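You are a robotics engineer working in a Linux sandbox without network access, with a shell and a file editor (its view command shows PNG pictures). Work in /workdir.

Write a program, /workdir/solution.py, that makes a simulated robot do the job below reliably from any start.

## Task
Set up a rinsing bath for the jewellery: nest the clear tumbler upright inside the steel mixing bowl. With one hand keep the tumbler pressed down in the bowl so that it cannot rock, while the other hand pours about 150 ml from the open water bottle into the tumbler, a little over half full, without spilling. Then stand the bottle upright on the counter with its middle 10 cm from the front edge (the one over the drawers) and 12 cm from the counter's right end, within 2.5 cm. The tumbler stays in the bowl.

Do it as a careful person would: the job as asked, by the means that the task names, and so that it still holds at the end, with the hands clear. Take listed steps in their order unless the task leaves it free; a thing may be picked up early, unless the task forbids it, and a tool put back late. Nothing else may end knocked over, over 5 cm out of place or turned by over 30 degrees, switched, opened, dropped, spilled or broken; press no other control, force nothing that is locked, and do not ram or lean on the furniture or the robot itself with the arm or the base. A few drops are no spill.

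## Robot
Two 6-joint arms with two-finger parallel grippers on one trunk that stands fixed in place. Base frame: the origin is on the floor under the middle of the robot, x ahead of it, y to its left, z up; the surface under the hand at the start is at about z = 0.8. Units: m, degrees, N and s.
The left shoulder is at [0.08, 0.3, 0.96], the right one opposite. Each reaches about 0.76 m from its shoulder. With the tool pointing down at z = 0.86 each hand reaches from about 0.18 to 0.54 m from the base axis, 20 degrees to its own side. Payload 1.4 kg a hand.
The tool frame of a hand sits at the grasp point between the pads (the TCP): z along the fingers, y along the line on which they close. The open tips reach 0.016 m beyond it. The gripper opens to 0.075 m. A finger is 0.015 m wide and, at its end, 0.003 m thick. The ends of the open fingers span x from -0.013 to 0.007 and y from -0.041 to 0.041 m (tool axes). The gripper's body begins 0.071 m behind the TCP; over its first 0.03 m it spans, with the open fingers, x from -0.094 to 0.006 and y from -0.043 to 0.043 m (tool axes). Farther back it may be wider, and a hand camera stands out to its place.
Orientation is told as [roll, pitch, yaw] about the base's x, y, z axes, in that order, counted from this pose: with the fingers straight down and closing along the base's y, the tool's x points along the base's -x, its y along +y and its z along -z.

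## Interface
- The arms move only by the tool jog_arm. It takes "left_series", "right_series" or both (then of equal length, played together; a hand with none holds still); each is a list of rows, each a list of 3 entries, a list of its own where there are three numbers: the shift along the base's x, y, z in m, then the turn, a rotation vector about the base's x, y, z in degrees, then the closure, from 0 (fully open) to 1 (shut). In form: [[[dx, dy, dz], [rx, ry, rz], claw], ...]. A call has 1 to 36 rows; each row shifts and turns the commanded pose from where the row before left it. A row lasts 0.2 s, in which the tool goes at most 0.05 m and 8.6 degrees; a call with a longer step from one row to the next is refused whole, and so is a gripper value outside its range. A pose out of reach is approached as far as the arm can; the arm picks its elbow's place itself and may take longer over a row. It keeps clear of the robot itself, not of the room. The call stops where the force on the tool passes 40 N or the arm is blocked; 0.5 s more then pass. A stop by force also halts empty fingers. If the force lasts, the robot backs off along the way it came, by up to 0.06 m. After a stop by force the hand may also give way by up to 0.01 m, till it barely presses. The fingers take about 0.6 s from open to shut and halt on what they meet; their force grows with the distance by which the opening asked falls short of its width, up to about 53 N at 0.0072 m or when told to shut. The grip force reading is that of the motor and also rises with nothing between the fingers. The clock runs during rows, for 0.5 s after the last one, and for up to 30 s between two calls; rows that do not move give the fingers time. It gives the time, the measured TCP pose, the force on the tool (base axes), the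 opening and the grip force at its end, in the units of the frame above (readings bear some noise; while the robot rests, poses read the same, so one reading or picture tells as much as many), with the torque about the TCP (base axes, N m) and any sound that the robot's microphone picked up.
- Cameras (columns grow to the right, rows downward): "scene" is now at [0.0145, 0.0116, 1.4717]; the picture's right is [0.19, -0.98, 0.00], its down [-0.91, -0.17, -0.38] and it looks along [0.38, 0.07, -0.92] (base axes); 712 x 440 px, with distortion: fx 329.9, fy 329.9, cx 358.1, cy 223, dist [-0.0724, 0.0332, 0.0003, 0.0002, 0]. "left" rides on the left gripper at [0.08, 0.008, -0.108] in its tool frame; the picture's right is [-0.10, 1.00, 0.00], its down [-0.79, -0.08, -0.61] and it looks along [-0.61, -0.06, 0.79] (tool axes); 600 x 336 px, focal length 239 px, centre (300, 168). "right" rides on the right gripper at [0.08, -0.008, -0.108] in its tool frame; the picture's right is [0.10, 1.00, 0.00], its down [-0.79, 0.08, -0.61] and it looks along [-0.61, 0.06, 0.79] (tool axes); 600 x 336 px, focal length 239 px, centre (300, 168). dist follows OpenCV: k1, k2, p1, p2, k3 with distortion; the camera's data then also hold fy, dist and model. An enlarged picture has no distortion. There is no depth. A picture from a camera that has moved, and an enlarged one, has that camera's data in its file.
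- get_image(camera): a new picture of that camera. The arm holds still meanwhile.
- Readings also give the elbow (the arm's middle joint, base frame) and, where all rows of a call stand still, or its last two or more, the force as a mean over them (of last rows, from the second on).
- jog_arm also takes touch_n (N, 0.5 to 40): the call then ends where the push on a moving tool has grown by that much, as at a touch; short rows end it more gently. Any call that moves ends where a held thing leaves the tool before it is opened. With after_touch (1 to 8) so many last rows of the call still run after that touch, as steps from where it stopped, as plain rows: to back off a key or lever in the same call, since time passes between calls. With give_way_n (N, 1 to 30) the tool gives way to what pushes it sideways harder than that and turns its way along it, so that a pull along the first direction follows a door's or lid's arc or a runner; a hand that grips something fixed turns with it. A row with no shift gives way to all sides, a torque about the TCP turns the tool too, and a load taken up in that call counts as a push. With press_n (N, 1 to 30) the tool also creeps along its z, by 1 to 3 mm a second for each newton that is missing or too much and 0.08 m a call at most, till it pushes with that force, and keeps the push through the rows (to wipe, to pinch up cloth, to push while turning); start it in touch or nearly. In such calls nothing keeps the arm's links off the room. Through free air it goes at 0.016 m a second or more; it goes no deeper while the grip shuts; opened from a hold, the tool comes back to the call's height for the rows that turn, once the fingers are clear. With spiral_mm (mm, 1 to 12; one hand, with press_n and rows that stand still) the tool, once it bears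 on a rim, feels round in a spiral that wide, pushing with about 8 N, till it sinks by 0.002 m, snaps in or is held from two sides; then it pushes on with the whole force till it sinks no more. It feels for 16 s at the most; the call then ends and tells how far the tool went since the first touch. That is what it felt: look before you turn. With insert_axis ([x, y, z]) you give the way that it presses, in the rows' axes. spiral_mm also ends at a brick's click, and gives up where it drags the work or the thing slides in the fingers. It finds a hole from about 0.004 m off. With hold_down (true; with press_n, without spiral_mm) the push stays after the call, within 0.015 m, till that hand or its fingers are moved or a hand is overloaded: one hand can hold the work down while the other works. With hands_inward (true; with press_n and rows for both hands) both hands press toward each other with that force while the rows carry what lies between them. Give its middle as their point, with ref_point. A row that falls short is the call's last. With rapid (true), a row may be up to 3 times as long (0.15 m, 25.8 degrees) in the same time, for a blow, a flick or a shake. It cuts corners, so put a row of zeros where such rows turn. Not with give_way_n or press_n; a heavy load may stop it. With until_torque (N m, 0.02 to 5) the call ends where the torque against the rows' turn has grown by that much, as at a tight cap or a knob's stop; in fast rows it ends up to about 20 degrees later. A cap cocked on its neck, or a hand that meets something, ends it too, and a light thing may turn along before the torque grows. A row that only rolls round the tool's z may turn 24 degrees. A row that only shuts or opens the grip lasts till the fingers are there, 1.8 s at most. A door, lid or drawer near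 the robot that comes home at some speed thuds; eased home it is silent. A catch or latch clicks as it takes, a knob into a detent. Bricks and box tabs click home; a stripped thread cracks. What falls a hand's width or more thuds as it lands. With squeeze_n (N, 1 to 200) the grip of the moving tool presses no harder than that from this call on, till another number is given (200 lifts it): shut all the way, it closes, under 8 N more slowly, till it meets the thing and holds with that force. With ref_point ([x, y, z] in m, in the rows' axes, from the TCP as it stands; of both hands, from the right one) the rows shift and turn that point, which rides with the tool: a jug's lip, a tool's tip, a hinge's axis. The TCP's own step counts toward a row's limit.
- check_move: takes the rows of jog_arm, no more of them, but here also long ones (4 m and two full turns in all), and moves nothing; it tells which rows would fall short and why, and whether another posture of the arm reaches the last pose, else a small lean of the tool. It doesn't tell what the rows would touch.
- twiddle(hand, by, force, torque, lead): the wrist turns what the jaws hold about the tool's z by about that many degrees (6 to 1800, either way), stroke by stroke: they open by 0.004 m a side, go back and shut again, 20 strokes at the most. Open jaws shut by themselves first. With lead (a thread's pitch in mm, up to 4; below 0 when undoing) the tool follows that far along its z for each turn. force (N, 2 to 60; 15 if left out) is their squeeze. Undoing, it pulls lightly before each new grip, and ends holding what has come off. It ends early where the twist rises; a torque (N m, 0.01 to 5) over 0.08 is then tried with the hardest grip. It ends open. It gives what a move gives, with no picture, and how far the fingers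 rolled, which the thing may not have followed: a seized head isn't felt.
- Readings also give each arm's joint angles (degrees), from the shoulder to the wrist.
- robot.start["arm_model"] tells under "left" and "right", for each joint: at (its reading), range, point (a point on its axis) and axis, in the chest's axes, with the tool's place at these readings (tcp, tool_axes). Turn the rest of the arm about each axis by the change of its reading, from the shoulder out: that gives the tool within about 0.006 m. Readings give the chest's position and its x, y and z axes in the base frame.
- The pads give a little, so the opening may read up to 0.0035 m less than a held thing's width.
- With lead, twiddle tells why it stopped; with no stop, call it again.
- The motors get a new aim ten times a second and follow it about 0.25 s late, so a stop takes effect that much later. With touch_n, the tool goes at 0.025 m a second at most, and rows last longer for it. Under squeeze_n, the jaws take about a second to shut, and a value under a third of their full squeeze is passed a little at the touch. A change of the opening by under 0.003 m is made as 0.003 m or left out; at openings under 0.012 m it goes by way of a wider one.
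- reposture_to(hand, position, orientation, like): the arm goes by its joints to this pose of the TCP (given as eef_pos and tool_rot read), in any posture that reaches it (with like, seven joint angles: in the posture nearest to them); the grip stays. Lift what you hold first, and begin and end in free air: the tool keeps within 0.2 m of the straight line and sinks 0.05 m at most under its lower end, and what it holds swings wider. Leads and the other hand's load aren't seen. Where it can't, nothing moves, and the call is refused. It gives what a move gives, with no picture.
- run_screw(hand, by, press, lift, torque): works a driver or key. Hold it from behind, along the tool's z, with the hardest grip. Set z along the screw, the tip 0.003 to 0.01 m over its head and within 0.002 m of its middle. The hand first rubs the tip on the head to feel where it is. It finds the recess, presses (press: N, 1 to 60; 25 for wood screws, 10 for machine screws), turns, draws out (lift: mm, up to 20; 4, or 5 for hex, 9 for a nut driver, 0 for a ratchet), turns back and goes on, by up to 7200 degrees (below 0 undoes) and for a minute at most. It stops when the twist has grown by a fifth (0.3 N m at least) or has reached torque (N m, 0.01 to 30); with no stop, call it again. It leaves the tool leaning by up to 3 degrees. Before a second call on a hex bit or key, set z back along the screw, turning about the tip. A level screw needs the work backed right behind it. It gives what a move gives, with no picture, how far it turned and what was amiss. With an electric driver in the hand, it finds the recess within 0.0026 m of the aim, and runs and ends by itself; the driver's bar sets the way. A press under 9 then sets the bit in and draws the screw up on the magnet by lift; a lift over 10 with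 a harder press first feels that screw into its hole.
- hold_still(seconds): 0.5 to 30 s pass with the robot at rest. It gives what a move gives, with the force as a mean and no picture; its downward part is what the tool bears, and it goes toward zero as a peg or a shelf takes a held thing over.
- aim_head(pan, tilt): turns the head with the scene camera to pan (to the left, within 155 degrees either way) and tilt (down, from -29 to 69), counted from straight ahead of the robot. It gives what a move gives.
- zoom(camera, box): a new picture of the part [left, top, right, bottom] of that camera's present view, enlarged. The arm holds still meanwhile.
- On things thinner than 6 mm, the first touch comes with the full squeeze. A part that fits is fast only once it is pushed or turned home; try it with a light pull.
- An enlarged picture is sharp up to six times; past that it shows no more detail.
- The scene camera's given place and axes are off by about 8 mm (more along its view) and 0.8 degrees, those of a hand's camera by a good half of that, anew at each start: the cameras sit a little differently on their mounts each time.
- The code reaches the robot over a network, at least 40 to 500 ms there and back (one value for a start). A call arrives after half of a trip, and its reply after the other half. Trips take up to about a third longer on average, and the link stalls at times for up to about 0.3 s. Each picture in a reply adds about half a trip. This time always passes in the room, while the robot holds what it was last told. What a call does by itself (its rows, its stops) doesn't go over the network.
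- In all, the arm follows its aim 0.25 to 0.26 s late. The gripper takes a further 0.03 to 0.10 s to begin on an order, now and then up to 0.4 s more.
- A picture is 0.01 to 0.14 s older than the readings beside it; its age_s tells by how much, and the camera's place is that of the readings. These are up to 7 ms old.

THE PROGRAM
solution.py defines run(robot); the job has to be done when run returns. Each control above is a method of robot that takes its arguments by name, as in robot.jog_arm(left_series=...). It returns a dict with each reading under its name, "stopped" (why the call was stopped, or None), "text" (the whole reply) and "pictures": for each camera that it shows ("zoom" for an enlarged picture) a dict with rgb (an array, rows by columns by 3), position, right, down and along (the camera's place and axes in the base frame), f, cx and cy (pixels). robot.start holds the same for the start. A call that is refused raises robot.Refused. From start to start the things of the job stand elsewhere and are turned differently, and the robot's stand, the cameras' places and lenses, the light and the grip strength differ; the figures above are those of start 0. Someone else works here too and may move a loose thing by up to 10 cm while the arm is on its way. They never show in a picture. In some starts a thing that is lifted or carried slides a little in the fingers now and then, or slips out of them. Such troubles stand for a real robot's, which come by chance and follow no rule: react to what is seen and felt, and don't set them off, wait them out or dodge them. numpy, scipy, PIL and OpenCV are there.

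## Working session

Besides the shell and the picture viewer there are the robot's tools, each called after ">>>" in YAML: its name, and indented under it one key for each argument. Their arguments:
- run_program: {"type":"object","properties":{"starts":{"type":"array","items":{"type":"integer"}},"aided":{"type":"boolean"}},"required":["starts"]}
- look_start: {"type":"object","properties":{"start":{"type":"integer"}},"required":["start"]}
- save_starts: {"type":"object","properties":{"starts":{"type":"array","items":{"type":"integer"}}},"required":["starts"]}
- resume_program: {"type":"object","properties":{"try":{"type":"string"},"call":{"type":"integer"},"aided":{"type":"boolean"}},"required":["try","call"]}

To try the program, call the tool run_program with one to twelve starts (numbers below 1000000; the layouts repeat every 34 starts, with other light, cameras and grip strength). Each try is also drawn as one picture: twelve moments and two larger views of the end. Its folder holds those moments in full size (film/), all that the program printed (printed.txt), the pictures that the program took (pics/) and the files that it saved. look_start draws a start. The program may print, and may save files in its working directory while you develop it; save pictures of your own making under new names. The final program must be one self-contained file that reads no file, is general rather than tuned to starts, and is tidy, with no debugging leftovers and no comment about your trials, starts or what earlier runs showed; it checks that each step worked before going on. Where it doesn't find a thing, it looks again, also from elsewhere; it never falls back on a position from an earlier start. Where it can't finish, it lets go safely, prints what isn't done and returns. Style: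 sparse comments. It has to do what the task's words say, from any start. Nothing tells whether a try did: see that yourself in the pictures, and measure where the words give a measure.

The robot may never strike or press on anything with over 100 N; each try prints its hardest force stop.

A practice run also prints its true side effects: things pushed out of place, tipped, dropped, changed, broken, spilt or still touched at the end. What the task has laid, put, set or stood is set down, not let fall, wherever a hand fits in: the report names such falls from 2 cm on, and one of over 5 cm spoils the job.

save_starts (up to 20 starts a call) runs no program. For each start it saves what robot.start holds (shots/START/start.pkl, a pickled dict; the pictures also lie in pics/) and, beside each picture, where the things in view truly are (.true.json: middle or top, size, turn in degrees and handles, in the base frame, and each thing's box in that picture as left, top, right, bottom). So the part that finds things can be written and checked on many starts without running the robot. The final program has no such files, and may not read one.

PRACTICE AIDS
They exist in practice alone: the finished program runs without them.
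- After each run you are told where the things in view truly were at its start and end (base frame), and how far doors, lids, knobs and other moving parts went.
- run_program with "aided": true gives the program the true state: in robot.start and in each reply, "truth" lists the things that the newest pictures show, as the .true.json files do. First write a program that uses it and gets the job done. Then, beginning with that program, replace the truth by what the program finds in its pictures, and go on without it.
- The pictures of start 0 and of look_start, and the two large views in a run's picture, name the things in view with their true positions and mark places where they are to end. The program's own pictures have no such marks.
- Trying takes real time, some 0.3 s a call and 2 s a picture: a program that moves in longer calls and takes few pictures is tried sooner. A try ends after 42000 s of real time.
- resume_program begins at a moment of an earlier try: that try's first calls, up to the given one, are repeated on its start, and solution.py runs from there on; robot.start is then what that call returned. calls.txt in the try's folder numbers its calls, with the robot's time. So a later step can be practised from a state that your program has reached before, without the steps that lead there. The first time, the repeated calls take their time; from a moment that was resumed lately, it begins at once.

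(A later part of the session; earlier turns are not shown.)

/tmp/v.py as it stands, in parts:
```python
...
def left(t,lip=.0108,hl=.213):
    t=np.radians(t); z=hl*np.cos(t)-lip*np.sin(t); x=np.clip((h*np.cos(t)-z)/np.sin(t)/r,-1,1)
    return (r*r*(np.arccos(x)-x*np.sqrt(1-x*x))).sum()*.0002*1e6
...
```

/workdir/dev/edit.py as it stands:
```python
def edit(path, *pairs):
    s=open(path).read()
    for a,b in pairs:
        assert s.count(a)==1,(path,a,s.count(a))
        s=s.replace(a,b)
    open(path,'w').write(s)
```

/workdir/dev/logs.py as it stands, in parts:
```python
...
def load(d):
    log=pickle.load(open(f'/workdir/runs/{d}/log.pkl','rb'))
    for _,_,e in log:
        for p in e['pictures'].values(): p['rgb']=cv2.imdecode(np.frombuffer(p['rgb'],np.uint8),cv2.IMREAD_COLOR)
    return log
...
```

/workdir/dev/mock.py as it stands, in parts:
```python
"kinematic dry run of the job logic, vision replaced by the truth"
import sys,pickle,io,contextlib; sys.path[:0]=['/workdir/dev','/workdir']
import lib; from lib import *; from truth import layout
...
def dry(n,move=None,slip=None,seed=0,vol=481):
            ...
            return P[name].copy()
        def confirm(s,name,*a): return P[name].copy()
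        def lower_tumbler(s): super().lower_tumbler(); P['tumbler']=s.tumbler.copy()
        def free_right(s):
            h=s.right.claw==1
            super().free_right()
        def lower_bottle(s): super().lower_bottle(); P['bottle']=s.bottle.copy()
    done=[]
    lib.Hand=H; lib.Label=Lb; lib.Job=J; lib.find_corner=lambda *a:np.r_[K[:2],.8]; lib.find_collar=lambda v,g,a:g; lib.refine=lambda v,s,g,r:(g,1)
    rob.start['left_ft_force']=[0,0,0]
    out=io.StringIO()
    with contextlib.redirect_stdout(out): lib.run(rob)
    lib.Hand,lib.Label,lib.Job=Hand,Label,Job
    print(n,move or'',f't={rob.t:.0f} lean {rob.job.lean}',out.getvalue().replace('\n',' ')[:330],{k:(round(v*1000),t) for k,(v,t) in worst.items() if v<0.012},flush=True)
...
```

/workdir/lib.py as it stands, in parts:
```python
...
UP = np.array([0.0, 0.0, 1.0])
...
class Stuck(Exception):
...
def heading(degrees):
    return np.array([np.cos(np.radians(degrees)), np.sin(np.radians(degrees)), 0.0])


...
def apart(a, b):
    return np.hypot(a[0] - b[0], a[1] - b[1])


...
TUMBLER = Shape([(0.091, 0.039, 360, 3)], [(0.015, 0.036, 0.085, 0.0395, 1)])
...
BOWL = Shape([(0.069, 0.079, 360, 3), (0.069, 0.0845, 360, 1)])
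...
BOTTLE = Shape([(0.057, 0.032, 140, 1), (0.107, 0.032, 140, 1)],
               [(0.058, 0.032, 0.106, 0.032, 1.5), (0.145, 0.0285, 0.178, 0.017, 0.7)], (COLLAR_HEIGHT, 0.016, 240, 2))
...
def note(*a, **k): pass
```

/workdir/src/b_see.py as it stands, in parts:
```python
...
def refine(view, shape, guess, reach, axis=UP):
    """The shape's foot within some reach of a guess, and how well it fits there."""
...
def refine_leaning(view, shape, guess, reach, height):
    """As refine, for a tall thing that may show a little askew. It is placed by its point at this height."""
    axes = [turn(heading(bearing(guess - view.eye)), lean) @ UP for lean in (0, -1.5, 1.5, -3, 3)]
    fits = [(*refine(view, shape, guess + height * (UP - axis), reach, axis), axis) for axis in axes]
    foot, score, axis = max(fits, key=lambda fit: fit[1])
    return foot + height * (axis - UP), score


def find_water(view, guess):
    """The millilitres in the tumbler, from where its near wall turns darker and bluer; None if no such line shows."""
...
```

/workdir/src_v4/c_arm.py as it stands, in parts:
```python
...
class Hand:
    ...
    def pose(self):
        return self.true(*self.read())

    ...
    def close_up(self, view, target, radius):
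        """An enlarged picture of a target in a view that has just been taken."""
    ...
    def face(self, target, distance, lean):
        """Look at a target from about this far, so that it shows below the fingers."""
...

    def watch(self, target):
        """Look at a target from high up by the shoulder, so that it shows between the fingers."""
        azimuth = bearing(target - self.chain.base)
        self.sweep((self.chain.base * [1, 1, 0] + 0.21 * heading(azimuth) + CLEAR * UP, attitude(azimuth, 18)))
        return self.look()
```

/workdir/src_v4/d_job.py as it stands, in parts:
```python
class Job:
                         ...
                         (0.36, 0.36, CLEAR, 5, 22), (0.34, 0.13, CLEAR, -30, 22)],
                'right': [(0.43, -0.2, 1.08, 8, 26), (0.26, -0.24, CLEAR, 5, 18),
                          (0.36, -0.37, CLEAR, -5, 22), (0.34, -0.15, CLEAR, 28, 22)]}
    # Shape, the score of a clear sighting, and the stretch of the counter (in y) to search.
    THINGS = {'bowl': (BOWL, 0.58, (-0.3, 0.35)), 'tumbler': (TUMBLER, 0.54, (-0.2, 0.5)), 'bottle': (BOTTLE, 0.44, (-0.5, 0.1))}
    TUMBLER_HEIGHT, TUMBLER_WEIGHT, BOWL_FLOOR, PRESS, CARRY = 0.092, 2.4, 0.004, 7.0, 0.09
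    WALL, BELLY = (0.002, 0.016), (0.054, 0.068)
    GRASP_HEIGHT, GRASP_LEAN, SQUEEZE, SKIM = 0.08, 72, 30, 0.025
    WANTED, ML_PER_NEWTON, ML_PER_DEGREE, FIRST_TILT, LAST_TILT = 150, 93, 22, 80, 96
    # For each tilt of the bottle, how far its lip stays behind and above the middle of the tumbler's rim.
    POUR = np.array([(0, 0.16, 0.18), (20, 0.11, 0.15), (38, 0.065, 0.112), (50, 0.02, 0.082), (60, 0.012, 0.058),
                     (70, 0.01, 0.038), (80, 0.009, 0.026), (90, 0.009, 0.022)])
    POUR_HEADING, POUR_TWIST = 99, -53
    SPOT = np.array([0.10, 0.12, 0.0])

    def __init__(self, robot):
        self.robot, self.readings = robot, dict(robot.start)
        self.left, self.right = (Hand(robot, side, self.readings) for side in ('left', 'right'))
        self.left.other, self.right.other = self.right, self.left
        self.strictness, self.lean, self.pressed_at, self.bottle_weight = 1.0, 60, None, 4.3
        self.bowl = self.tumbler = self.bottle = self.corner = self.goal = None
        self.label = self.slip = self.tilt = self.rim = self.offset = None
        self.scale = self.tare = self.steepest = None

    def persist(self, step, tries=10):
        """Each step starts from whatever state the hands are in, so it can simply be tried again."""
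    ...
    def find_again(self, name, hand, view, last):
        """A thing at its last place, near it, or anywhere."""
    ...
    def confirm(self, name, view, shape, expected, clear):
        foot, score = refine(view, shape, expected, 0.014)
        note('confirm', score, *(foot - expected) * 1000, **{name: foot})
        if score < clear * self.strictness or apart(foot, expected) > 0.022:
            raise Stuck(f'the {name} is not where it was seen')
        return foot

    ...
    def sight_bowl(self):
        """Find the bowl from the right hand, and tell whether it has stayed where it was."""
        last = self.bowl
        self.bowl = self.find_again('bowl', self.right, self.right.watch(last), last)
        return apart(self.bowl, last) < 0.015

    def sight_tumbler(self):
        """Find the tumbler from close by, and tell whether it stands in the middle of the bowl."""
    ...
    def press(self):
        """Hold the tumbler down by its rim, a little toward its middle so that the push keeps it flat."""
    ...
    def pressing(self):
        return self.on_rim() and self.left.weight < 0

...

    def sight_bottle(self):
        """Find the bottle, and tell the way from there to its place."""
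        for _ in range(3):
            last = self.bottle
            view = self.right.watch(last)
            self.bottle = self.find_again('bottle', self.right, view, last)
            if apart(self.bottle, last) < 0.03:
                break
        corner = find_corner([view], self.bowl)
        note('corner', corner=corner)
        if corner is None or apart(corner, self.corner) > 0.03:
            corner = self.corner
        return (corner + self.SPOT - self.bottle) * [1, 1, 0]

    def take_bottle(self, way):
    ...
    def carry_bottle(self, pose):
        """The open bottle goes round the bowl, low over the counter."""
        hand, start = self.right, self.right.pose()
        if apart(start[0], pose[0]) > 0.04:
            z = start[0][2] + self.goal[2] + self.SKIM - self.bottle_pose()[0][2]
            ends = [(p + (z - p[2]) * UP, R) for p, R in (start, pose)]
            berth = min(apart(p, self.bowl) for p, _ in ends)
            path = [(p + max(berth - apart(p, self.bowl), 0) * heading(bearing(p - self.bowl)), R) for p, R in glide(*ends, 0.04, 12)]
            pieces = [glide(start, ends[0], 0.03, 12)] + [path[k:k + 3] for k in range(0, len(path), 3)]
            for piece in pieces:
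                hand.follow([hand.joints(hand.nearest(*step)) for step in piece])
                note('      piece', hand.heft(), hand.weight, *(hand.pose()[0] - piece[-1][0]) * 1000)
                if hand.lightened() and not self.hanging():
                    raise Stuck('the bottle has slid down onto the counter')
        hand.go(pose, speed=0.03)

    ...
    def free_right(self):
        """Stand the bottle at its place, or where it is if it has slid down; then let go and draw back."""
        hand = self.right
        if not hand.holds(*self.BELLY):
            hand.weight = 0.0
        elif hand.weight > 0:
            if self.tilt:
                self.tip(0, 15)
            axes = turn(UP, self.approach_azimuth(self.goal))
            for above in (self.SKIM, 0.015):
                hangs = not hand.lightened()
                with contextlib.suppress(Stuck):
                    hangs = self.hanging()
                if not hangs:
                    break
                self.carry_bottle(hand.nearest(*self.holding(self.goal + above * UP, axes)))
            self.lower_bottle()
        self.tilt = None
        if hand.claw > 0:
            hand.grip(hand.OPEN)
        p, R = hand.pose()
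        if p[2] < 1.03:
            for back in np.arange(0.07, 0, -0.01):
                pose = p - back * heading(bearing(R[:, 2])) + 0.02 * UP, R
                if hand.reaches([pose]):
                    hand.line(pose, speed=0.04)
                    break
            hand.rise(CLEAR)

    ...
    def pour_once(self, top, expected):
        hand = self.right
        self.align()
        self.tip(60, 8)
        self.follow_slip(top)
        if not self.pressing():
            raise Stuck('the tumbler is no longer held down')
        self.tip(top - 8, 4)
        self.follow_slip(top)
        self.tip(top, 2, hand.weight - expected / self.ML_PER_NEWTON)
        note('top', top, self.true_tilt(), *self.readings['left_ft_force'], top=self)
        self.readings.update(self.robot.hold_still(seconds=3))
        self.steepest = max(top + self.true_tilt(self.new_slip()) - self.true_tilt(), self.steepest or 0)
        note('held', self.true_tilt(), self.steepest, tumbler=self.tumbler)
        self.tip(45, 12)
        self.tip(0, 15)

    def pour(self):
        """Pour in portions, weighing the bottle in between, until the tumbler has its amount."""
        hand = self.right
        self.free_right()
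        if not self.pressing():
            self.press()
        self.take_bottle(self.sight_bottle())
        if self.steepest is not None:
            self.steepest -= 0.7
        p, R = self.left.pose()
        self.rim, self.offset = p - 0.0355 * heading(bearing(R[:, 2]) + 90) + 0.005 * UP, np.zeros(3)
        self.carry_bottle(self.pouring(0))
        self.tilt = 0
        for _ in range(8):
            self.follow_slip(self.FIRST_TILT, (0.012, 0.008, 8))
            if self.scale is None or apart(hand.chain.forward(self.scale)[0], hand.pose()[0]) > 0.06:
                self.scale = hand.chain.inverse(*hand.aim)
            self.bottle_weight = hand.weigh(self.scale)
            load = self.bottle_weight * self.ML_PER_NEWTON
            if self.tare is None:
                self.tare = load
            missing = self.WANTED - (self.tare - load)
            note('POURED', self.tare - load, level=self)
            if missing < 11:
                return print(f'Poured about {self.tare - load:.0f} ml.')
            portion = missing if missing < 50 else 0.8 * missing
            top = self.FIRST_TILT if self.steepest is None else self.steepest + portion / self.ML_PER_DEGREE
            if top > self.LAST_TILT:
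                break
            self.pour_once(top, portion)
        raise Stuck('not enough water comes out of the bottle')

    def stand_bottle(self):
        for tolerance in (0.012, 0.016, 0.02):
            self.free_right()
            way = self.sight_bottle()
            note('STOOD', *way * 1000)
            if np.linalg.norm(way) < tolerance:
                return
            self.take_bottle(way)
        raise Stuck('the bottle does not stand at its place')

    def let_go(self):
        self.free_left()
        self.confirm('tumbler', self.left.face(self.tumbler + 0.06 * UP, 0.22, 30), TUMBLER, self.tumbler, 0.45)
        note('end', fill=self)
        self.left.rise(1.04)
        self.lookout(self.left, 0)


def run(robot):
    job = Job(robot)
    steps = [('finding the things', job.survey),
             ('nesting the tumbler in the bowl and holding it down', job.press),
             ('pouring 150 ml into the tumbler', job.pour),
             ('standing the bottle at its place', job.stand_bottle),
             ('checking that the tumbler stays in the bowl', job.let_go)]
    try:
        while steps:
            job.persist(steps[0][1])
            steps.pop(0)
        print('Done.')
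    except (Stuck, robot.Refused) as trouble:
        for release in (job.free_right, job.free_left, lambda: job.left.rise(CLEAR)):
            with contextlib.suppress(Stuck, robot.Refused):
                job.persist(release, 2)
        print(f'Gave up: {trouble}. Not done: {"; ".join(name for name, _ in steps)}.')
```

>>> resume_program:
  try: "016_start1053"
  call: 133

```text
start 1053: the program ran to its end; ended at 365 s after 3 calls; force stops 0; side effects: bottle is still touched; tumbler is still touched; picture: runs/019_start1053/film.png
truly, at the start (base frame, m): tumbler middle [0.58, 0.135, 0.846], turned 14.0 degrees; wash bowl top [0.464, -0.022, 0.804], turned -176.0 degrees; water bottle middle [0.432, -0.183, 0.906], turned 148.0 degrees; lid middle [0.61, -0.25, 0.806], turned -90.0 degrees; wash bowl middle [0.464, -0.022, 0.835], turned -176.0 degrees; top right drawer middle [0.591, 0.431, 0.667], slid to 0.0 (shut 0.0, open 0.36); ring box lid middle [0.719, -0.362, 0.84], turned to -0.0 degrees (shut 0.0, open 100.0); ring box middle [0.72, -0.362, 0.818], turned -90.0 degrees; receipt pad middle [0.715, 0.38, 0.802], turned -90.0 degrees; long gift box lid middle [0.722, -0.195, 0.879], turned to -0.0 degrees (shut 0.0, open 100.0); long gift box middle [0.722, -0.195, 0.837], turned -90.0 degrees; counter scale tare button middle [0.699, 0.14, 0.819], slid to -0.0 (shut 0.0, open 0.002); ink pad middle [0.719, 0.505, 0.806], turned -90.0 degrees; clear key middle [0.697, 0.056, 0.815], slid to -0.0 (shut 0.0, open 0.002); plus key middle [0.697, -0.037, 0.815], slid to -0.0 (shut 0.0, open 0.002); counter scale middle [0.785, 0.195, 0.809], turned -90.0 degrees
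truly, at the end (base frame, m): tumbler middle [0.461, -0.024, 0.851], turned 1.0 degrees; water bottle middle [0.496, -0.201, 0.975], turned 151.0 degrees; wash bowl middle [0.464, -0.022, 0.835], turned -176.0 degrees; lid middle [0.61, -0.25, 0.806], turned -90.0 degrees; equals key middle [0.697, -0.005, 0.816], slid to -0.0 (shut 0.0, open 0.002); 0 key middle [0.697, 0.026, 0.816], slid to -0.0 (shut 0.0, open 0.002); plus key middle [0.697, -0.036, 0.816], slid to -0.0 (shut 0.0, open 0.002); clear key middle [0.697, 0.057, 0.816], slid to -0.0 (shut 0.0, open 0.002); long gift box lid middle [0.722, -0.195, 0.879], turned to -0.0 degrees (shut 0.0, open 100.0); 3 key middle [0.727, -0.005, 0.816], slid to -0.0 (shut 0.0, open 0.002); 2 key middle [0.727, 0.026, 0.816], slid to -0.0 (shut 0.0, open 0.002); minus key middle [0.727, -0.036, 0.816], slid to -0.0 (shut 0.0, open 0.002); 1 key middle [0.727, 0.057, 0.816], slid to -0.0 (shut 0.0, open 0.002); long gift box middle [0.722, -0.195, 0.837], turned -90.0 degrees; counter scale tare button middle [0.699, 0.14, 0.819], slid to -0.0 (shut 0.0, open 0.002); 6 key middle [0.757, -0.005, 0.816], slid to -0.0 (shut 0.0, open 0.002)
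truly, parts that move: top right drawer slides from 0 (shut) to 360 (open) mm: 0 at the start, 0 to 0 on the way, 0 at the end; ring box lid turns from 0 (shut) to 100 (open) degrees: -0 at the start, -0 to -0 on the way, -0 at the end; long gift box lid turns from 0 (shut) to 100 (open) degrees: -0 at the start, -0 to -0 on the way, -0 at the end; counter scale tare button slides from 0 (shut) to 2 (open) mm: -0 at the start, -0 to -0 on the way, -0 at the end; clear key slides from 0 (shut) to 2 (open) mm: -0 at the start, -0 to -0 on the way, -0 at the end; plus key slides from 0 (shut) to 2 (open) mm: -0 at the start, -0 to -0 on the way, -0 at the end; equals key slides from 0 (shut) to 2 (open) mm: -0 at the start, -0 to -0 on the way, -0 at the end; minus key slides from 0 (shut) to 2 (open) mm: -0 at the start, -0 to -0 on the way, -0 at the end
{'position': array([ 0.4999, -0.2052,  1.9062]), 'right': array([0.84  , 0.5426, 0.    ]), 'down': array([ 0.5358, -0.8293, -0.1589]), 'along': array([-0.0862,  0.1334, -0.9873]), 'f': 436.9, 'cx': 358.1, 'cy': 223.0, 'fy': 437.0, 'dist': array([-0.0724,  0.0332,  0.0003,  0.0002,  0.    ]), 'model': 'radial', 'age_s': 0.027}
{'position': array([ 0.4999, -0.2052,  1.9062]), 'right': array([0.84  , 0.5426, 0.    ]), 'down': array([ 0.5358, -0.8293, -0.1589]), 'along': array([-0.0862,  0.1334, -0.9873]), 'f': 2603.6, 'cx': 153.0, 'cy': 173.4, 'age_s': 0.037} (443, 712, 3)
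{'position': array([ 0.4999, -0.2052,  1.9062]), 'right': array([0.84  , 0.5426, 0.    ]), 'down': array([ 0.5358, -0.8293, -0.1589]), 'along': array([-0.0862,  0.1334, -0.9873]), 'f': 3857.2, 'cx': 55.6, 'cy': 150.4, 'age_s': 0.021} (443, 712, 3)
```

```bash
cd /workdir; ls runs/019_start1053 runs/019_start1053/pics; python - <<'EOF'
import pickle,glob,numpy as np
for f in sorted(glob.glob('shots/*/start.pkl'),key=lambda s:int(s.split('/')[1]))[:40]:
    s=pickle.load(open(f,'rb')); p=s['pictures']['scene']; print(f.split('/')[1],np.round(p['position'],2).tolist(),end='; ')
EOF
cat dev/edit.py; cat dev/truth.py
```

```text
runs/019_start1053:
calls.txt
film
film.png
pics
printed.txt
solution.py

runs/019_start1053/pics:
170_scene.json
170_scene.png
171_zoom.json
171_zoom.png
172_zoom.json
172_zoom.png
0 [0.01, 0.01, 1.47]; 1 [0.37, -0.73, 1.57]; 2 [0.53, -0.8, 1.99]; 3 [0.2, -0.9, 1.89]; 4 [0.47, -0.16, 1.9]; 5 [0.02, -0.0, 1.48]; 6 [0.25, 0.8, 1.98]; 7 [0.38, 0.18, 1.99]; 8 [0.53, -0.22, 1.92]; 9 [0.51, -0.12, 2.28]; 10 [-0.17, -1.02, 1.27]; 11 [0.51, -0.12, 1.92]; 12 [0.38, -0.25, 1.93]; 13 [0.04, 0.0, 1.5]; 14 [0.03, -0.01, 1.49]; 15 [0.44, 0.01, 2.01]; 16 [0.55, 0.85, 1.9]; 17 [0.44, 0.32, 1.84]; 18 [0.13, -0.61, 1.65]; 19 [0.67, -0.74, 1.44]; 20 [0.54, -0.27, 1.89]; 21 [0.45, -0.29, 1.9]; 22 [0.56, -0.24, 2.26]; 23 [0.57, 0.19, 1.89]; 24 [0.33, 0.27, 1.88]; 25 [0.23, 0.21, 1.98]; 26 [0.32, -1.08, 1.76]; 27 [0.12, 0.05, 1.88]; 28 [-0.0, 1.12, 1.29]; 29 [0.48, -0.28, 2.22]; 30 [0.25, 0.18, 1.9]; 31 [0.07, -0.72, 2.01]; 32 [0.53, -0.53, 2.18]; 33 [0.52, -0.12, 2.27]; def edit(path, *pairs):
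    s=open(path).read()
    for a,b in pairs:
        assert s.count(a)==1,(path,a,s.count(a))
        s=s.replace(a,b)
    open(path,'w').write(s)
import json,numpy as np
def layout(s):
    s%=34; T={}
    for c in ['scene','left','right']:
        for t in json.load(open(f'/workdir/shots/{s}/pics/000_{c}.true.json'))['things']:
            if 'centre' in t: T.setdefault(t['name'],np.array(t['centre']))
            elif t['name']=='wash bowl': T.setdefault('wash bowl',np.array(t['top'])+[0,0,.031])
    T['corner']=T['lid']+[-0.21,-0.15,-0.006]
    return T
```

```bash
cd /workdir; cp -r src src_v5; cat > /tmp/e.py <<'EOF'
import sys; sys.path.insert(0,'/workdir/dev')
from edit import edit
edit('/workdir/src/d_job.py',
("""    WANTED, ML_PER_NEWTON, ML_PER_DEGREE, FIRST_TILT, LAST_TILT = 150, 93, 22, 80, 96
""","""    WANTED, MARGIN, READABLE = 150, 11, 104
    ML_PER_NEWTON, ML_PER_DEGREE, FIRST_TILT, LAST_TILT = 102, 22, 80, 96
"""),
("""    SPOT = np.array([0.10, 0.12, 0.0])
""","""    # From the counter's corner: the bottle's place, and where it waits until the pouring is over.
    SPOT, ASIDE = np.array([0.10, 0.12, 0.0]), np.array([0.10, 0.075, 0.0])
"""),
("""        self.scale = self.tare = self.steepest = None

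    def persist(self, step, tries=10):""","""        self.scale = self.weight_before = self.steepest = None
        self.amount = 0.0

    def persist(self, step, tries=20):"""),
("""        foot, score = refine(view, shape, expected, 0.014)
        note('confirm'""","""        if shape is BOTTLE:
            foot, score = refine_leaning(view, shape, expected, 0.014, self.GRASP_HEIGHT)
        else:
            foot, score = refine(view, shape, expected, 0.014)
        note('confirm'"""),
("""        self.bowl = self.find_again('bowl', self.right, self.right.watch(last), last)
        return""","""        self.bowl = self.find_again('bowl', self.right, self.right.watch(last), last)
        # The hands disagree a little on heights, and it is the left one that goes to the bowl.
        self.bowl[2] = self.tumbler[2]
        return"""),
('''    def sight_bottle(self):
        """Find the bottle, and tell the way from there to its place."""''','''    def sight_bottle(self, place):
        """Find the bottle, and tell the way from there to this place."""'''),
("(corner + self.SPOT - self.bottle)","(corner + place - self.bottle)"),
("if apart(start[0], pose[0]) > 0.04:","if apart(start[0], pose[0]) > 0.02:"),
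('''"""Stand the bottle at its place, or where it is if it has slid down; then let go and draw back."""''','''"""Stand the bottle at its goal, or where it is if it has slid down; then let go and draw back."""'''),
("""            raise Stuck('the tumbler is no longer held down')
""","""            raise Stuck('the tumbler is no longer held down')
        self.weight_before = self.bottle_weight
"""),
('''    def pour(self):
        """Pour in portions, weighing the bottle in between, until the tumbler has its amount."""
        hand = self.right
        self.free_right()
        if not self.pressing():
            self.press()
        self.take_bottle(self.sight_bottle())
        if self.steepest''','''    def dispense(self, target):
        """Pour in portions, weighing the bottle in between, until the tumbler should hold this amount."""
        hand = self.right
        if self.steepest'''),
('''            load = self.bottle_weight * self.ML_PER_NEWTON
            if self.tare is None:
                self.tare = load
            missing = self.WANTED - (self.tare - load)
            note('POURED', self.tare - load, level=self)
            if missing < 11:
                return print(f'Poured about {self.tare - load:.0f} ml.')
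''','''            if self.weight_before is not None:
                self.amount += (self.weight_before - self.bottle_weight) * self.ML_PER_NEWTON
                self.weight_before = None
            missing = target - self.amount
            note('POURED', self.amount, level=self)
            if missing < self.MARGIN:
                return
'''),
('''        raise Stuck('not enough water comes out of the bottle')
''','''        raise Stuck('not enough water comes out of the bottle')

    def read_level(self, hand, view, foot):
        """Take the amount from the water line, if that shows and roughly agrees with the weight."""
        seen = find_water(hand.close_up(view, foot + 0.06 * UP, 0.06), foot)
        note('LEVEL ' + hand.side, -1 if seen is None else seen, self.amount)
        if seen is None or abs(seen - self.amount) > 45:
            return False
        self.amount = seen
        return True

    def gauge(self):
        for out in (0.21, 0.25, 0.18):
            view = self.right.watch(self.bowl, out)
            bowl = refine(view, BOWL, self.bowl, 0.03)[0]
            note('gauge', *(bowl - self.bowl) * 1000, *(self.tumbler - self.bowl) * 1000)
            if self.read_level(self.right, view, refine(view, TUMBLER, bowl + self.BOWL_FLOOR * UP, 0.016)[0]):
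                return

    def pour(self):
        """Pour a little short by weight, read the water line, and top up as needed."""
        for _ in range(4):
            self.free_right()
            if self.amount > self.READABLE and self.weight_before is None:
                self.gauge()
                if self.amount > self.WANTED - self.MARGIN:
                    return
            if not self.pressing():
                self.press()
            self.take_bottle(self.sight_bottle(self.ASIDE))
            self.dispense(self.WANTED if self.amount > self.READABLE else self.WANTED - self.MARGIN)
        raise Stuck('not enough water gets into the tumbler')
'''),
("way = self.sight_bottle()","way = self.sight_bottle(self.SPOT)"),
('''        self.confirm('tumbler', self.left.face(self.tumbler + 0.06 * UP, 0.22, 30), TUMBLER, self.tumbler, 0.45)
        note('end', fill=self)
''','''        view = self.left.face(self.tumbler + 0.06 * UP, 0.22, 30)
        self.read_level(self.left, view, self.confirm('tumbler', view, TUMBLER, self.tumbler, 0.45))
'''),
("print('Done.')","print(f'Done. The tumbler holds about {job.amount:.0f} ml.')"),
)
edit('/workdir/src/c_arm.py',
("def watch(self, target):","def watch(self, target, out=0.21):"),
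("+ 0.21 * heading(azimuth) +","+ out * heading(azimuth) +"))
edit('/workdir/dev/mock.py',
("lib.refine=lambda v,s,g,r:(g,1)","lib.refine=lambda v,s,g,r:(g,1); lib.find_water=lambda v,g:(vol-rob.vol)*0.9"),
)
EOF
python /tmp/e.py; ./build.sh; timeout 550 python dev/mock.py plain $(seq 0 16) > /tmp/m1.txt 2>&1 & timeout 550 python dev/mock.py plain $(seq 17 33) > /tmp/m2.txt 2>&1; wait; cat /tmp/m1.txt /tmp/m2.txt | cut -c1-260
```

```text
0  t=665 lean 60 Done. The tumbler holds about 148 ml.  {'l-bowl': (8, 'lower_tumbler'), 'r-bot': (8, 'survey0.89')}
1  t=666 lean 60 Done. The tumbler holds about 148 ml.  {'l-bowl': (8, 'lower_tumbler')}
2  t=672 lean 60 Done. The tumbler holds about 148 ml.  {'l-bowl': (8, 'lower_tumbler')}
3  t=680 lean 60 Done. The tumbler holds about 148 ml.  {'l-bowl': (8, 'lower_tumbler')}
4  t=668 lean 60 Done. The tumbler holds about 148 ml.  {'l-bowl': (8, 'lower_tumbler')}
5  t=650 lean 60 Done. The tumbler holds about 148 ml.  {'l-bowl': (8, 'lower_tumbler')}
6  t=667 lean 60 Done. The tumbler holds about 148 ml.  {'l-bowl': (8, 'lower_tumbler')}
7  t=678 lean 60 Done. The tumbler holds about 148 ml.  {'l-bowl': (8, 'lower_tumbler')}
8  t=681 lean 60 Done. The tumbler holds about 148 ml.  {'l-bowl': (8, 'lower_tumbler')}
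9  t=681 lean 60 Done. The tumbler holds about 148 ml.  {'l-bowl': (8, 'lower_tumbler')}
10  t=690 lean 60 Done. The tumbler holds about 148 ml.  {'l-bowl': (8, 'lower_tumbler')}
11  t=681 lean 60 Done. The tumbler holds about 148 ml.  {'l-bowl': (8, 'lower_tumbler'), 'r-bot': (4, 'survey0.89')}
12  t=674 lean 60 Done. The tumbler holds about 148 ml.  {'l-bowl': (8, 'lower_tumbler')}
13  t=680 lean 60 Done. The tumbler holds about 148 ml.  {'l-bowl': (8, 'lower_tumbler')}
14  t=688 lean 60 Done. The tumbler holds about 148 ml.  {'l-bowl': (8, 'lower_tumbler')}
15  t=692 lean 60 Done. The tumbler holds about 148 ml.  {'l-bowl': (8, 'lower_tumbler')}
16  t=678 lean 60 Done. The tumbler holds about 148 ml.  {'l-bowl': (8, 'lower_tumbler')}
17  t=654 lean 60 Done. The tumbler holds about 148 ml.  {'l-bowl': (8, 'lower_tumbler')}
18  t=678 lean 60 Done. The tumbler holds about 148 ml.  {'l-bowl': (8, 'lower_tumbler')}
19  t=671 lean 60 Done. The tumbler holds about 148 ml.  {'l-bowl': (8, 'lower_tumbler'), 'r-bot': (11, 'survey0.89')}
20  t=681 lean 60 Done. The tumbler holds about 148 ml.  {'l-bowl': (8, 'lower_tumbler')}
21  t=677 lean 60 Done. The tumbler holds about 148 ml.  {'l-bowl': (8, 'lower_tumbler')}
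22  t=685 lean 60 Done. The tumbler holds about 148 ml.  {'l-bowl': (8, 'lower_tumbler')}
23  t=658 lean 60 Done. The tumbler holds about 148 ml.  {'l-bowl': (8, 'lower_tumbler')}
24  t=664 lean 60 Done. The tumbler holds about 148 ml.  {'l-bowl': (8, 'lower_tumbler')}
25  t=692 lean 60 Done. The tumbler holds about 148 ml.  {'l-bowl': (8, 'lower_tumbler')}
26  t=692 lean 60 Done. The tumbler holds about 148 ml.  {'l-bowl': (8, 'lower_tumbler')}
27  t=669 lean 60 Done. The tumbler holds about 148 ml.  {'l-bowl': (8, 'lower_tumbler')}
28  t=676 lean 60 Done. The tumbler holds about 148 ml.  {'l-bowl': (8, 'lower_tumbler')}
29  t=676 lean 60 Done. The tumbler holds about 148 ml.  {'l-bowl': (8, 'lower_tumbler')}
30  t=687 lean 60 Done. The tumbler holds about 148 ml.  {'l-bowl': (8, 'lower_tumbler'), 'r-bot': (-3, 'survey0.88')}
31  t=672 lean 60 Done. The tumbler holds about 148 ml.  {'l-bowl': (8, 'lower_tumbler')}
32  t=666 lean 60 Done. The tumbler holds about 148 ml.  {'l-bowl': (8, 'lower_tumbler'), 'r-bot': (8, 'survey0.89')}
33  t=669 lean 60 Done. The tumbler holds about 148 ml.  {'l-bowl': (8, 'lower_tumbler')}
```

>>> run_program:
  starts: [1055,1056,1059,1068,1075,1077]

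```text
start 1055: the program ran to its end; ended at 445 s after 205 calls; force stops 0; side effects: none; picture: runs/020_start1055/film.png
truly, at the start (base frame, m): tumbler middle [0.462, 0.273, 0.846], turned 150.0 degrees; wash bowl top [0.434, 0.017, 0.804], turned -100.0 degrees; water bottle middle [0.458, -0.214, 0.906], turned -40.0 degrees; counter packing end top [0.49, -0.03, 0.8], turned -90.0 degrees; lid middle [0.56, -0.25, 0.806], turned -90.0 degrees; wash bowl middle [0.434, 0.017, 0.835], turned -100.0 degrees; top right drawer middle [0.541, 0.431, 0.667], slid to 0.0 (shut 0.0, open 0.36); ring box lid middle [0.669, -0.362, 0.84], turned to -0.0 degrees (shut 0.0, open 100.0); ring box middle [0.67, -0.362, 0.818], turned -90.0 degrees; receipt pad middle [0.665, 0.38, 0.802], turned -90.0 degrees; long gift box lid middle [0.672, -0.195, 0.879], turned to -0.0 degrees (shut 0.0, open 100.0); long gift box middle [0.672, -0.195, 0.837], turned -90.0 degrees; counter scale tare button middle [0.649, 0.14, 0.819], slid to -0.0 (shut 0.0, open 0.002); clear key middle [0.647, 0.056, 0.815], slid to -0.0 (shut 0.0, open 0.002); ink pad middle [0.669, 0.505, 0.806], turned -90.0 degrees; plus key middle [0.647, -0.037, 0.815], slid to -0.0 (shut 0.0, open 0.002)
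truly, at the end (base frame, m): tumbler middle [0.43, 0.016, 0.85], turned 108.0 degrees; wash bowl top [0.434, 0.017, 0.804], turned -100.0 degrees; water bottle middle [0.456, -0.281, 0.906], turned -44.0 degrees; counter packing end top [0.49, -0.03, 0.8], turned -90.0 degrees; wash bowl middle [0.434, 0.017, 0.835], turned -100.0 degrees; lid middle [0.56, -0.25, 0.806], turned -90.0 degrees; counter scale tare button middle [0.649, 0.14, 0.819], slid to -0.0 (shut 0.0, open 0.002)
truly, parts that move: top right drawer slides from 0 (shut) to 360 (open) mm: 0 at the start, 0 to 0 on the way, 0 at the end; ring box lid turns from 0 (shut) to 100 (open) degrees: -0 at the start, -0 to -0 on the way, -0 at the end; long gift box lid turns from 0 (shut) to 100 (open) degrees: -0 at the start, -0 to -0 on the way, -0 at the end; counter scale tare button slides from 0 (shut) to 2 (open) mm: -0 at the start, -0 to -0 on the way, -0 at the end; clear key slides from 0 (shut) to 2 (open) mm: -0 at the start, -0 to -0 on the way, -0 at the end; plus key slides from 0 (shut) to 2 (open) mm: -0 at the start, -0 to -0 on the way, -0 at the end; 0 key slides from 0 (shut) to 2 (open) mm: -0 at the start, -0 to -0 on the way, -0 at the end; 1 key slides from 0 (shut) to 2 (open) mm: -0 at the start, -0 to -0 on the way, -0 at the end
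Done. The tumbler holds about 143 ml.

start 1056: the program ran to its end; ended at 591 s after 240 calls; force stops 0; side effects: none; picture: runs/020_start1056/film.png
truly, at the start (base frame, m): tumbler middle [0.599, 0.223, 0.846], turned 3.0 degrees; wash bowl top [0.613, 0.015, 0.804], turned -88.0 degrees; water bottle middle [0.647, -0.165, 0.906], turned -45.0 degrees; counter packing end top [0.59, -0.03, 0.8], turned -90.0 degrees; lid middle [0.66, -0.25, 0.806], turned -90.0 degrees; top right drawer middle [0.641, 0.431, 0.667], slid to 0.0 (shut 0.0, open 0.36); wash bowl middle [0.613, 0.015, 0.835], turned -88.0 degrees; ring box lid middle [0.769, -0.362, 0.84], turned to -0.0 degrees (shut 0.0, open 100.0); ring box middle [0.77, -0.362, 0.818], turned -90.0 degrees; receipt pad middle [0.765, 0.38, 0.802], turned -90.0 degrees; long gift box lid middle [0.772, -0.195, 0.879], turned to -0.0 degrees (shut 0.0, open 100.0); counter scale tare button middle [0.749, 0.14, 0.819], slid to -0.0 (shut 0.0, open 0.002); long gift box middle [0.772, -0.195, 0.837], turned -90.0 degrees; clear key middle [0.747, 0.056, 0.815], slid to -0.0 (shut 0.0, open 0.002); ink pad middle [0.769, 0.505, 0.806], turned -90.0 degrees; plus key middle [0.747, -0.037, 0.815], slid to -0.0 (shut 0.0, open 0.002)
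truly, at the end (base frame, m): tumbler middle [0.611, 0.016, 0.85], turned -22.0 degrees; water bottle middle [0.547, -0.279, 0.906], turned -55.0 degrees; counter packing end top [0.59, -0.03, 0.8], turned -90.0 degrees; wash bowl middle [0.613, 0.015, 0.835], turned -88.0 degrees
truly, parts that move: top right drawer slides from 0 (shut) to 360 (open) mm: 0 at the start, 0 to 0 on the way, 0 at the end; ring box lid turns from 0 (shut) to 100 (open) degrees: -0 at the start, -0 to -0 on the way, -0 at the end; long gift box lid turns from 0 (shut) to 100 (open) degrees: -0 at the start, -0 to -0 on the way, -0 at the end; counter scale tare button slides from 0 (shut) to 2 (open) mm: -0 at the start, -0 to -0 on the way, -0 at the end; clear key slides from 0 (shut) to 2 (open) mm: -0 at the start, -0 to -0 on the way, -0 at the end; plus key slides from 0 (shut) to 2 (open) mm: -0 at the start, -0 to -0 on the way, -0 at the end; 0 key slides from 0 (shut) to 2 (open) mm: -0 at the start, -0 to -0 on the way, -0 at the end; 1 key slides from 0 (shut) to 2 (open) mm: -0 at the start, -0 to -0 on the way, -0 at the end
Done. The tumbler holds about 152 ml.

start 1059: the program ran to its end; ended at 492 s after 223 calls; force stops 0; side effects: none; picture: runs/020_start1059/film.png
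truly, at the start (base frame, m): tumbler middle [0.53, 0.209, 0.846], turned 118.0 degrees; wash bowl top [0.446, 0.013, 0.804], turned -50.0 degrees; water bottle middle [0.485, -0.154, 0.906], turned -93.0 degrees; counter packing end top [0.49, 0.02, 0.8], turned -90.0 degrees; ring box lid middle [0.669, -0.312, 0.84], turned to -0.0 degrees (shut 0.0, open 100.0); ring box middle [0.67, -0.312, 0.818], turned -90.0 degrees; counter scale tare button middle [0.649, 0.19, 0.819], slid to -0.0 (shut 0.0, open 0.002); wash bowl middle [0.446, 0.013, 0.835], turned -50.0 degrees; receipt pad middle [0.665, 0.43, 0.802], turned -90.0 degrees; long gift box lid middle [0.672, -0.145, 0.879], turned to -0.0 degrees (shut 0.0, open 100.0); top right drawer middle [0.541, 0.481, 0.667], slid to 0.0 (shut 0.0, open 0.36); long gift box middle [0.672, -0.145, 0.837], turned -90.0 degrees; clear key middle [0.647, 0.107, 0.815], slid to -0.0 (shut 0.0, open 0.002); 0 key middle [0.647, 0.076, 0.815], slid to -0.0 (shut 0.0, open 0.002); 1 key middle [0.677, 0.107, 0.815], slid to -0.0 (shut 0.0, open 0.002); counter scale middle [0.735, 0.245, 0.809], turned -90.0 degrees
truly, at the end (base frame, m): tumbler middle [0.447, 0.012, 0.85], turned 106.0 degrees; water bottle middle [0.454, -0.232, 0.906], turned -70.0 degrees; wash bowl middle [0.446, 0.013, 0.835], turned -50.0 degrees; lid middle [0.56, -0.2, 0.806], turned -90.0 degrees; counter scale tare button middle [0.649, 0.19, 0.819], slid to -0.0 (shut 0.0, open 0.002); clear key middle [0.647, 0.107, 0.815], slid to -0.0 (shut 0.0, open 0.002)
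truly, parts that move: ring box lid turns from 0 (shut) to 100 (open) degrees: -0 at the start, -0 to -0 on the way, -0 at the end; counter scale tare button slides from 0 (shut) to 2 (open) mm: -0 at the start, -0 to -0 on the way, -0 at the end; long gift box lid turns from 0 (shut) to 100 (open) degrees: -0 at the start, -0 to -0 on the way, -0 at the end; top right drawer slides from 0 (shut) to 360 (open) mm: 0 at the start, 0 to 0 on the way, 0 at the end; clear key slides from 0 (shut) to 2 (open) mm: -0 at the start, -0 to -0 on the way, -0 at the end; 0 key slides from 0 (shut) to 2 (open) mm: -0 at the start, -0 to -0 on the way, -0 at the end; 1 key slides from 0 (shut) to 2 (open) mm: -0 at the start, -0 to -0 on the way, -0 at the end; plus key slides from 0 (shut) to 2 (open) mm: -0 at the start, -0 to -0 on the way, -0 at the end
Done. The tumbler holds about 152 ml.

start 1068: the program ran to its end; ended at 504 s after 231 calls; force stops 0; side effects: none; picture: runs/020_start1068/film.png
truly, at the start (base frame, m): tumbler middle [0.649, 0.154, 0.846], turned 20.0 degrees; wash bowl top [0.616, -0.016, 0.804], turned -85.0 degrees; water bottle middle [0.573, -0.247, 0.906], turned -97.0 degrees; counter packing end top [0.59, -0.08, 0.8], turned -90.0 degrees; lid middle [0.66, -0.3, 0.806], turned -90.0 degrees; top right drawer middle [0.641, 0.381, 0.667], slid to 0.0 (shut 0.0, open 0.36); wash bowl middle [0.616, -0.016, 0.835], turned -85.0 degrees; receipt pad middle [0.765, 0.33, 0.802], turned -90.0 degrees; long gift box lid middle [0.772, -0.245, 0.879], turned to -0.0 degrees (shut 0.0, open 100.0); long gift box middle [0.772, -0.245, 0.837], turned -90.0 degrees; ring box lid middle [0.769, -0.412, 0.84], turned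 to -0.0 degrees (shut 0.0, open 100.0); ring box middle [0.77, -0.412, 0.818], turned -90.0 degrees; ink pad middle [0.769, 0.455, 0.806], turned -90.0 degrees; counter scale tare button middle [0.749, 0.09, 0.819], slid to -0.0 (shut 0.0, open 0.002); plus key middle [0.747, -0.087, 0.815], slid to -0.0 (shut 0.0, open 0.002); equals key middle [0.747, -0.056, 0.815], slid to -0.0 (shut 0.0, open 0.002)
truly, at the end (base frame, m): tumbler middle [0.614, -0.016, 0.85], turned -10.0 degrees; wash bowl top [0.616, -0.016, 0.804], turned -85.0 degrees; water bottle middle [0.545, -0.33, 0.906], turned -107.0 degrees; counter packing end top [0.59, -0.08, 0.8], turned -90.0 degrees
truly, parts that move: top right drawer slides from 0 (shut) to 360 (open) mm: 0 at the start, 0 to 0 on the way, 0 at the end; long gift box lid turns from 0 (shut) to 100 (open) degrees: -0 at the start, -0 to -0 on the way, -0 at the end; ring box lid turns from 0 (shut) to 100 (open) degrees: -0 at the start, -0 to -0 on the way, -0 at the end; counter scale tare button slides from 0 (shut) to 2 (open) mm: -0 at the start, -0 to -0 on the way, -0 at the end; plus key slides from 0 (shut) to 2 (open) mm: -0 at the start, -0 to -0 on the way, -0 at the end; equals key slides from 0 (shut) to 2 (open) mm: -0 at the start, -0 to -0 on the way, -0 at the end; minus key slides from 0 (shut) to 2 (open) mm: -0 at the start, -0 to -0 on the way, -0 at the end; 0 key slides from 0 (shut) to 2 (open) mm: -0 at the start, -0 to -0 on the way, -0 at the end
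the tumbler is not where it was seen; trying again
Done. The tumbler holds about 141 ml.

start 1075: the program ran to its end; ended at 439 s after 210 calls; force stops 0; side effects: none; picture: runs/020_start1075/film.png
truly, at the start (base frame, m): tumbler middle [0.491, 0.106, 0.846], turned 92.0 degrees; wash bowl top [0.515, -0.082, 0.804], turned -82.0 degrees; water bottle middle [0.468, -0.236, 0.906], turned 148.0 degrees; counter packing end top [0.54, -0.08, 0.8], turned -90.0 degrees; top right drawer middle [0.591, 0.381, 0.667], slid to 0.0 (shut 0.0, open 0.36); wash bowl middle [0.515, -0.082, 0.835], turned -82.0 degrees; lid middle [0.61, -0.3, 0.806], turned -90.0 degrees; receipt pad middle [0.715, 0.33, 0.802], turned -90.0 degrees; ink pad middle [0.719, 0.455, 0.806], turned -90.0 degrees; counter scale tare button middle [0.699, 0.09, 0.819], slid to -0.0 (shut 0.0, open 0.002); rubber stamp middle [0.8, 0.335, 0.839], turned -90.0 degrees; long gift box lid middle [0.722, -0.245, 0.879], turned to -0.0 degrees (shut 0.0, open 100.0); long gift box middle [0.722, -0.245, 0.837], turned -90.0 degrees; counter scale middle [0.785, 0.145, 0.809], turned -90.0 degrees; clear key middle [0.697, 0.006, 0.815], slid to -0.0 (shut 0.0, open 0.002); ring box lid middle [0.719, -0.412, 0.84], turned to -0.0 degrees (shut 0.0, open 100.0)
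truly, at the end (base frame, m): tumbler middle [0.514, -0.082, 0.85], turned 74.0 degrees; water bottle middle [0.486, -0.33, 0.906], turned 124.0 degrees; wash bowl middle [0.515, -0.082, 0.835], turned -82.0 degrees; lid middle [0.61, -0.3, 0.806], turned -90.0 degrees
truly, parts that move: top right drawer slides from 0 (shut) to 360 (open) mm: 0 at the start, 0 to 0 on the way, 0 at the end; counter scale tare button slides from 0 (shut) to 2 (open) mm: -0 at the start, -0 to -0 on the way, -0 at the end; long gift box lid turns from 0 (shut) to 100 (open) degrees: -0 at the start, -0 to -0 on the way, -0 at the end; clear key slides from 0 (shut) to 2 (open) mm: -0 at the start, -0 to -0 on the way, -0 at the end; ring box lid turns from 0 (shut) to 100 (open) degrees: -0 at the start, -0 to -0 on the way, -0 at the end; plus key slides from 0 (shut) to 2 (open) mm: -0 at the start, -0 to -0 on the way, -0 at the end; 0 key slides from 0 (shut) to 2 (open) mm: -0 at the start, -0 to -0 on the way, -0 at the end; 1 key slides from 0 (shut) to 2 (open) mm: -0 at the start, -0 to -0 on the way, -0 at the end
Done. The tumbler holds about 148 ml.

start 1077: the program ran to its end; ended at 432 s after 172 calls; force stops 0; side effects: none; picture: runs/020_start1077/film.png
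truly, at the start (base frame, m): tumbler middle [0.398, 0.156, 0.846], turned -83.0 degrees; wash bowl top [0.438, -0.071, 0.804], turned -1.0 degrees; water bottle middle [0.441, -0.275, 0.906], turned 75.0 degrees; counter packing end top [0.49, -0.08, 0.8], turned -90.0 degrees; lid middle [0.56, -0.3, 0.806], turned -90.0 degrees; wash bowl middle [0.438, -0.071, 0.835], turned -1.0 degrees; top right drawer middle [0.541, 0.381, 0.667], slid to 0.0 (shut 0.0, open 0.36); receipt pad middle [0.665, 0.33, 0.802], turned -90.0 degrees; ink pad middle [0.669, 0.455, 0.806], turned -90.0 degrees; counter scale tare button middle [0.649, 0.09, 0.819], slid to -0.0 (shut 0.0, open 0.002); rubber stamp middle [0.75, 0.335, 0.839], turned -90.0 degrees; long gift box lid middle [0.672, -0.245, 0.879], turned to -0.0 degrees (shut 0.0, open 100.0); long gift box middle [0.672, -0.245, 0.837], turned -90.0 degrees; counter scale middle [0.735, 0.145, 0.809], turned -90.0 degrees; ring box lid middle [0.669, -0.412, 0.84], turned to -0.0 degrees (shut 0.0, open 100.0); ink pad lid middle [0.741, 0.455, 0.804], turned to 178.0 degrees (shut 0.0, open 178.0)
truly, at the end (base frame, m): tumbler middle [0.439, -0.072, 0.85], turned -89.0 degrees; wash bowl top [0.438, -0.071, 0.804], turned -1.0 degrees; water bottle middle [0.456, -0.329, 0.906], turned 62.0 degrees; counter packing end top [0.49, -0.08, 0.8], turned -90.0 degrees; wash bowl middle [0.438, -0.071, 0.835], turned -1.0 degrees; lid middle [0.56, -0.3, 0.806], turned -90.0 degrees; counter scale tare button middle [0.649, 0.09, 0.819], slid to -0.0 (shut 0.0, open 0.002); long gift box lid middle [0.672, -0.245, 0.879], turned to -0.0 degrees (shut 0.0, open 100.0)
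truly, parts that move: top right drawer slides from 0 (shut) to 360 (open) mm: 0 at the start, 0 to 0 on the way, 0 at the end; counter scale tare button slides from 0 (shut) to 2 (open) mm: -0 at the start, -0 to -0 on the way, -0 at the end; long gift box lid turns from 0 (shut) to 100 (open) degrees: -0 at the start, -0 to -0 on the way, -0 at the end; ring box lid turns from 0 (shut) to 100 (open) degrees: -0 at the start, -0 to -0 on the way, -0 at the end; ink pad lid turns from 0 (shut) to 178 (open) degrees: 178 at the start, 178 to 178 on the way, 178 at the end; plus key slides from 0 (shut) to 2 (open) mm: -0 at the start, -0 to -0 on the way, -0 at the end; equals key slides from 0 (shut) to 2 (open) mm: -0 at the start, -0 to -0 on the way, -0 at the end; clear key slides from 0 (shut) to 2 (open) mm: -0 at the start, -0 to -0 on the way, -0 at the end
Done. The tumbler holds about 141 ml.
```

```bash
cd /workdir; for d in runs/020_*; do echo == $d; grep -E "POURED|LEVEL|water|gauge|STOOD|RETRY|pressed|nested|Trace|Error" $d/notes.txt | cut -c1-140; done
```

```text
== runs/020_start1055
37 nested -9.25 0.25 12.0
45 pressed -0.36 1.50 -2.50 0.30 -0.20 8.60 tumbler@[436,13,804]
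80 POURED 0.00
110 POURED 106.0
137 POURED 142.7
158 gauge -5.75 8.75 -1.50 -7.00 -2.25 9.75
159     water 0.54 -0.00 0.21 47.0 -9.40 -7.10 11.6
159 LEVEL right -1.00 142.7
161 gauge -0.75 4.00 -2.75 -7.00 -2.25 9.75
162     water 0.52 0.07 0.30 49.5 -8.82 -7.72 6.33
162 LEVEL right 151.9 142.7
164 STOOD 8.20 42.9 -0.00
196 STOOD -0.77 0.52 -0.00
203     water 0.76 0.14 0.14 47.0 0.62 0.38 0.38
203 LEVEL left 142.9 151.9
== runs/020_start1056
46 nested 2.25 0.00 1.75
57 pressed -1.74 1.40 -2.80 -1.70 1.50 6.90 tumbler@[619,18,799]
100 POURED 0.00
130 POURED 118.4
174 POURED 149.5
194 gauge 2.25 -3.50 -6.25 2.50 0.50 0.00
195     water 0.36 0.09 0.20 49.5 -10.8 -11.3 -4.55
195 LEVEL right -1.00 149.5
197 gauge 5.00 -6.00 -6.00 2.50 0.50 0.00
198     water 0.33 0.17 0.18 49.0 -10.6 -9.77 -6.05
198 LEVEL right -1.00 149.5
200 gauge 3.25 -2.75 -3.75 2.50 0.50 0.00
201     water 0.41 0.09 0.18 50.0 -9.87 -6.78 -3.90
201 LEVEL right 153.7 149.5
203 STOOD -0.90 41.5 -0.00
231 STOOD 1.86 0.48 -0.00
238     water 0.69 0.13 0.17 49.5 -0.05 2.35 1.05
238 LEVEL left 151.9 153.7
== runs/020_start1059
38 nested -5.00 -1.50 9.25
46 pressed -0.49 1.31 -2.01 0.30 -0.80 8.30 tumbler@[451,14,803]
76 POURED 0.00
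106 POURED 76.5
135 POURED 116.0
162 POURED 141.9
179 gauge -7.25 3.00 -3.25 -5.25 -1.25 8.50
180     water 0.54 0.02 0.27 52.5 3.42 3.43 2.57
180 LEVEL right -1.00 141.9
182 gauge -5.25 3.25 -4.25 -5.25 -1.25 8.50
183     water 0.54 0.12 0.20 49.0 -0.60 3.15 3.20
183 LEVEL right 150.1 141.9
185 STOOD 20.3 41.5 -0.00
214 STOOD -0.11 1.82 -0.00
221     water 0.76 0.17 0.12 49.5 -1.28 1.75 2.28
221 LEVEL left 151.9 150.1
== runs/020_start1068
18 RETRY the tumbler is not where it was seen 
58 nested 4.50 -3.25 0.25
66 pressed -1.29 1.59 -3.88 1.50 -0.90 8.40 tumbler@[612,-20,812]
107 POURED 0.00
139 POURED 113.5
166 POURED 147.7
189 gauge 6.50 -1.50 -8.50 1.25 3.00 6.50
190     water 0.42 0.05 0.12 50.0 -12.4 -5.78 6.40
190 LEVEL right 153.7 147.7
192 STOOD 18.8 46.4 -0.00
222 STOOD 1.68 0.80 -0.00
229     water 0.70 0.17 0.11 46.5 -0.85 1.07 1.45
229 LEVEL left 141.1 153.7
== runs/020_start1075
37 nested -1.75 -0.25 3.75
45 pressed -1.36 0.29 -3.48 -0.80 0.00 8.90 tumbler@[510,-90,809]
81 POURED 0.00
112 POURED 121.9
139 POURED 145.6
161 gauge 1.75 8.75 -7.00 0.75 0.25 7.00
162     water 0.51 0.24 0.27 50.5 4.48 2.65 2.02
162 LEVEL right 155.5 145.6
170 STOOD -9.00 46.3 -0.00
201 STOOD 13.0 0.02 -0.00
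208     water 0.78 0.16 0.15 48.5 -0.53 0.30 0.35
208 LEVEL left 148.3 155.5
== runs/020_start1077
37 nested 0.25 -1.75 4.25
45 pressed -1.69 0.31 -3.28 -0.10 -0.50 9.00 tumbler@[435,-81,814]
79 POURED 0.00
110 POURED 151.4
127 gauge 0.25 10.2 -7.50 3.00 -2.25 6.75
128     water 0.58 0.20 0.25 46.5 0.75 1.75 1.25
128 LEVEL right 141.1 151.4
130 STOOD 12.9 42.0 -0.00
163 STOOD 0.24 1.31 -0.00
170     water 0.80 0.16 0.16 46.5 -0.90 1.27 1.80
170 LEVEL left 141.1 141.1
```

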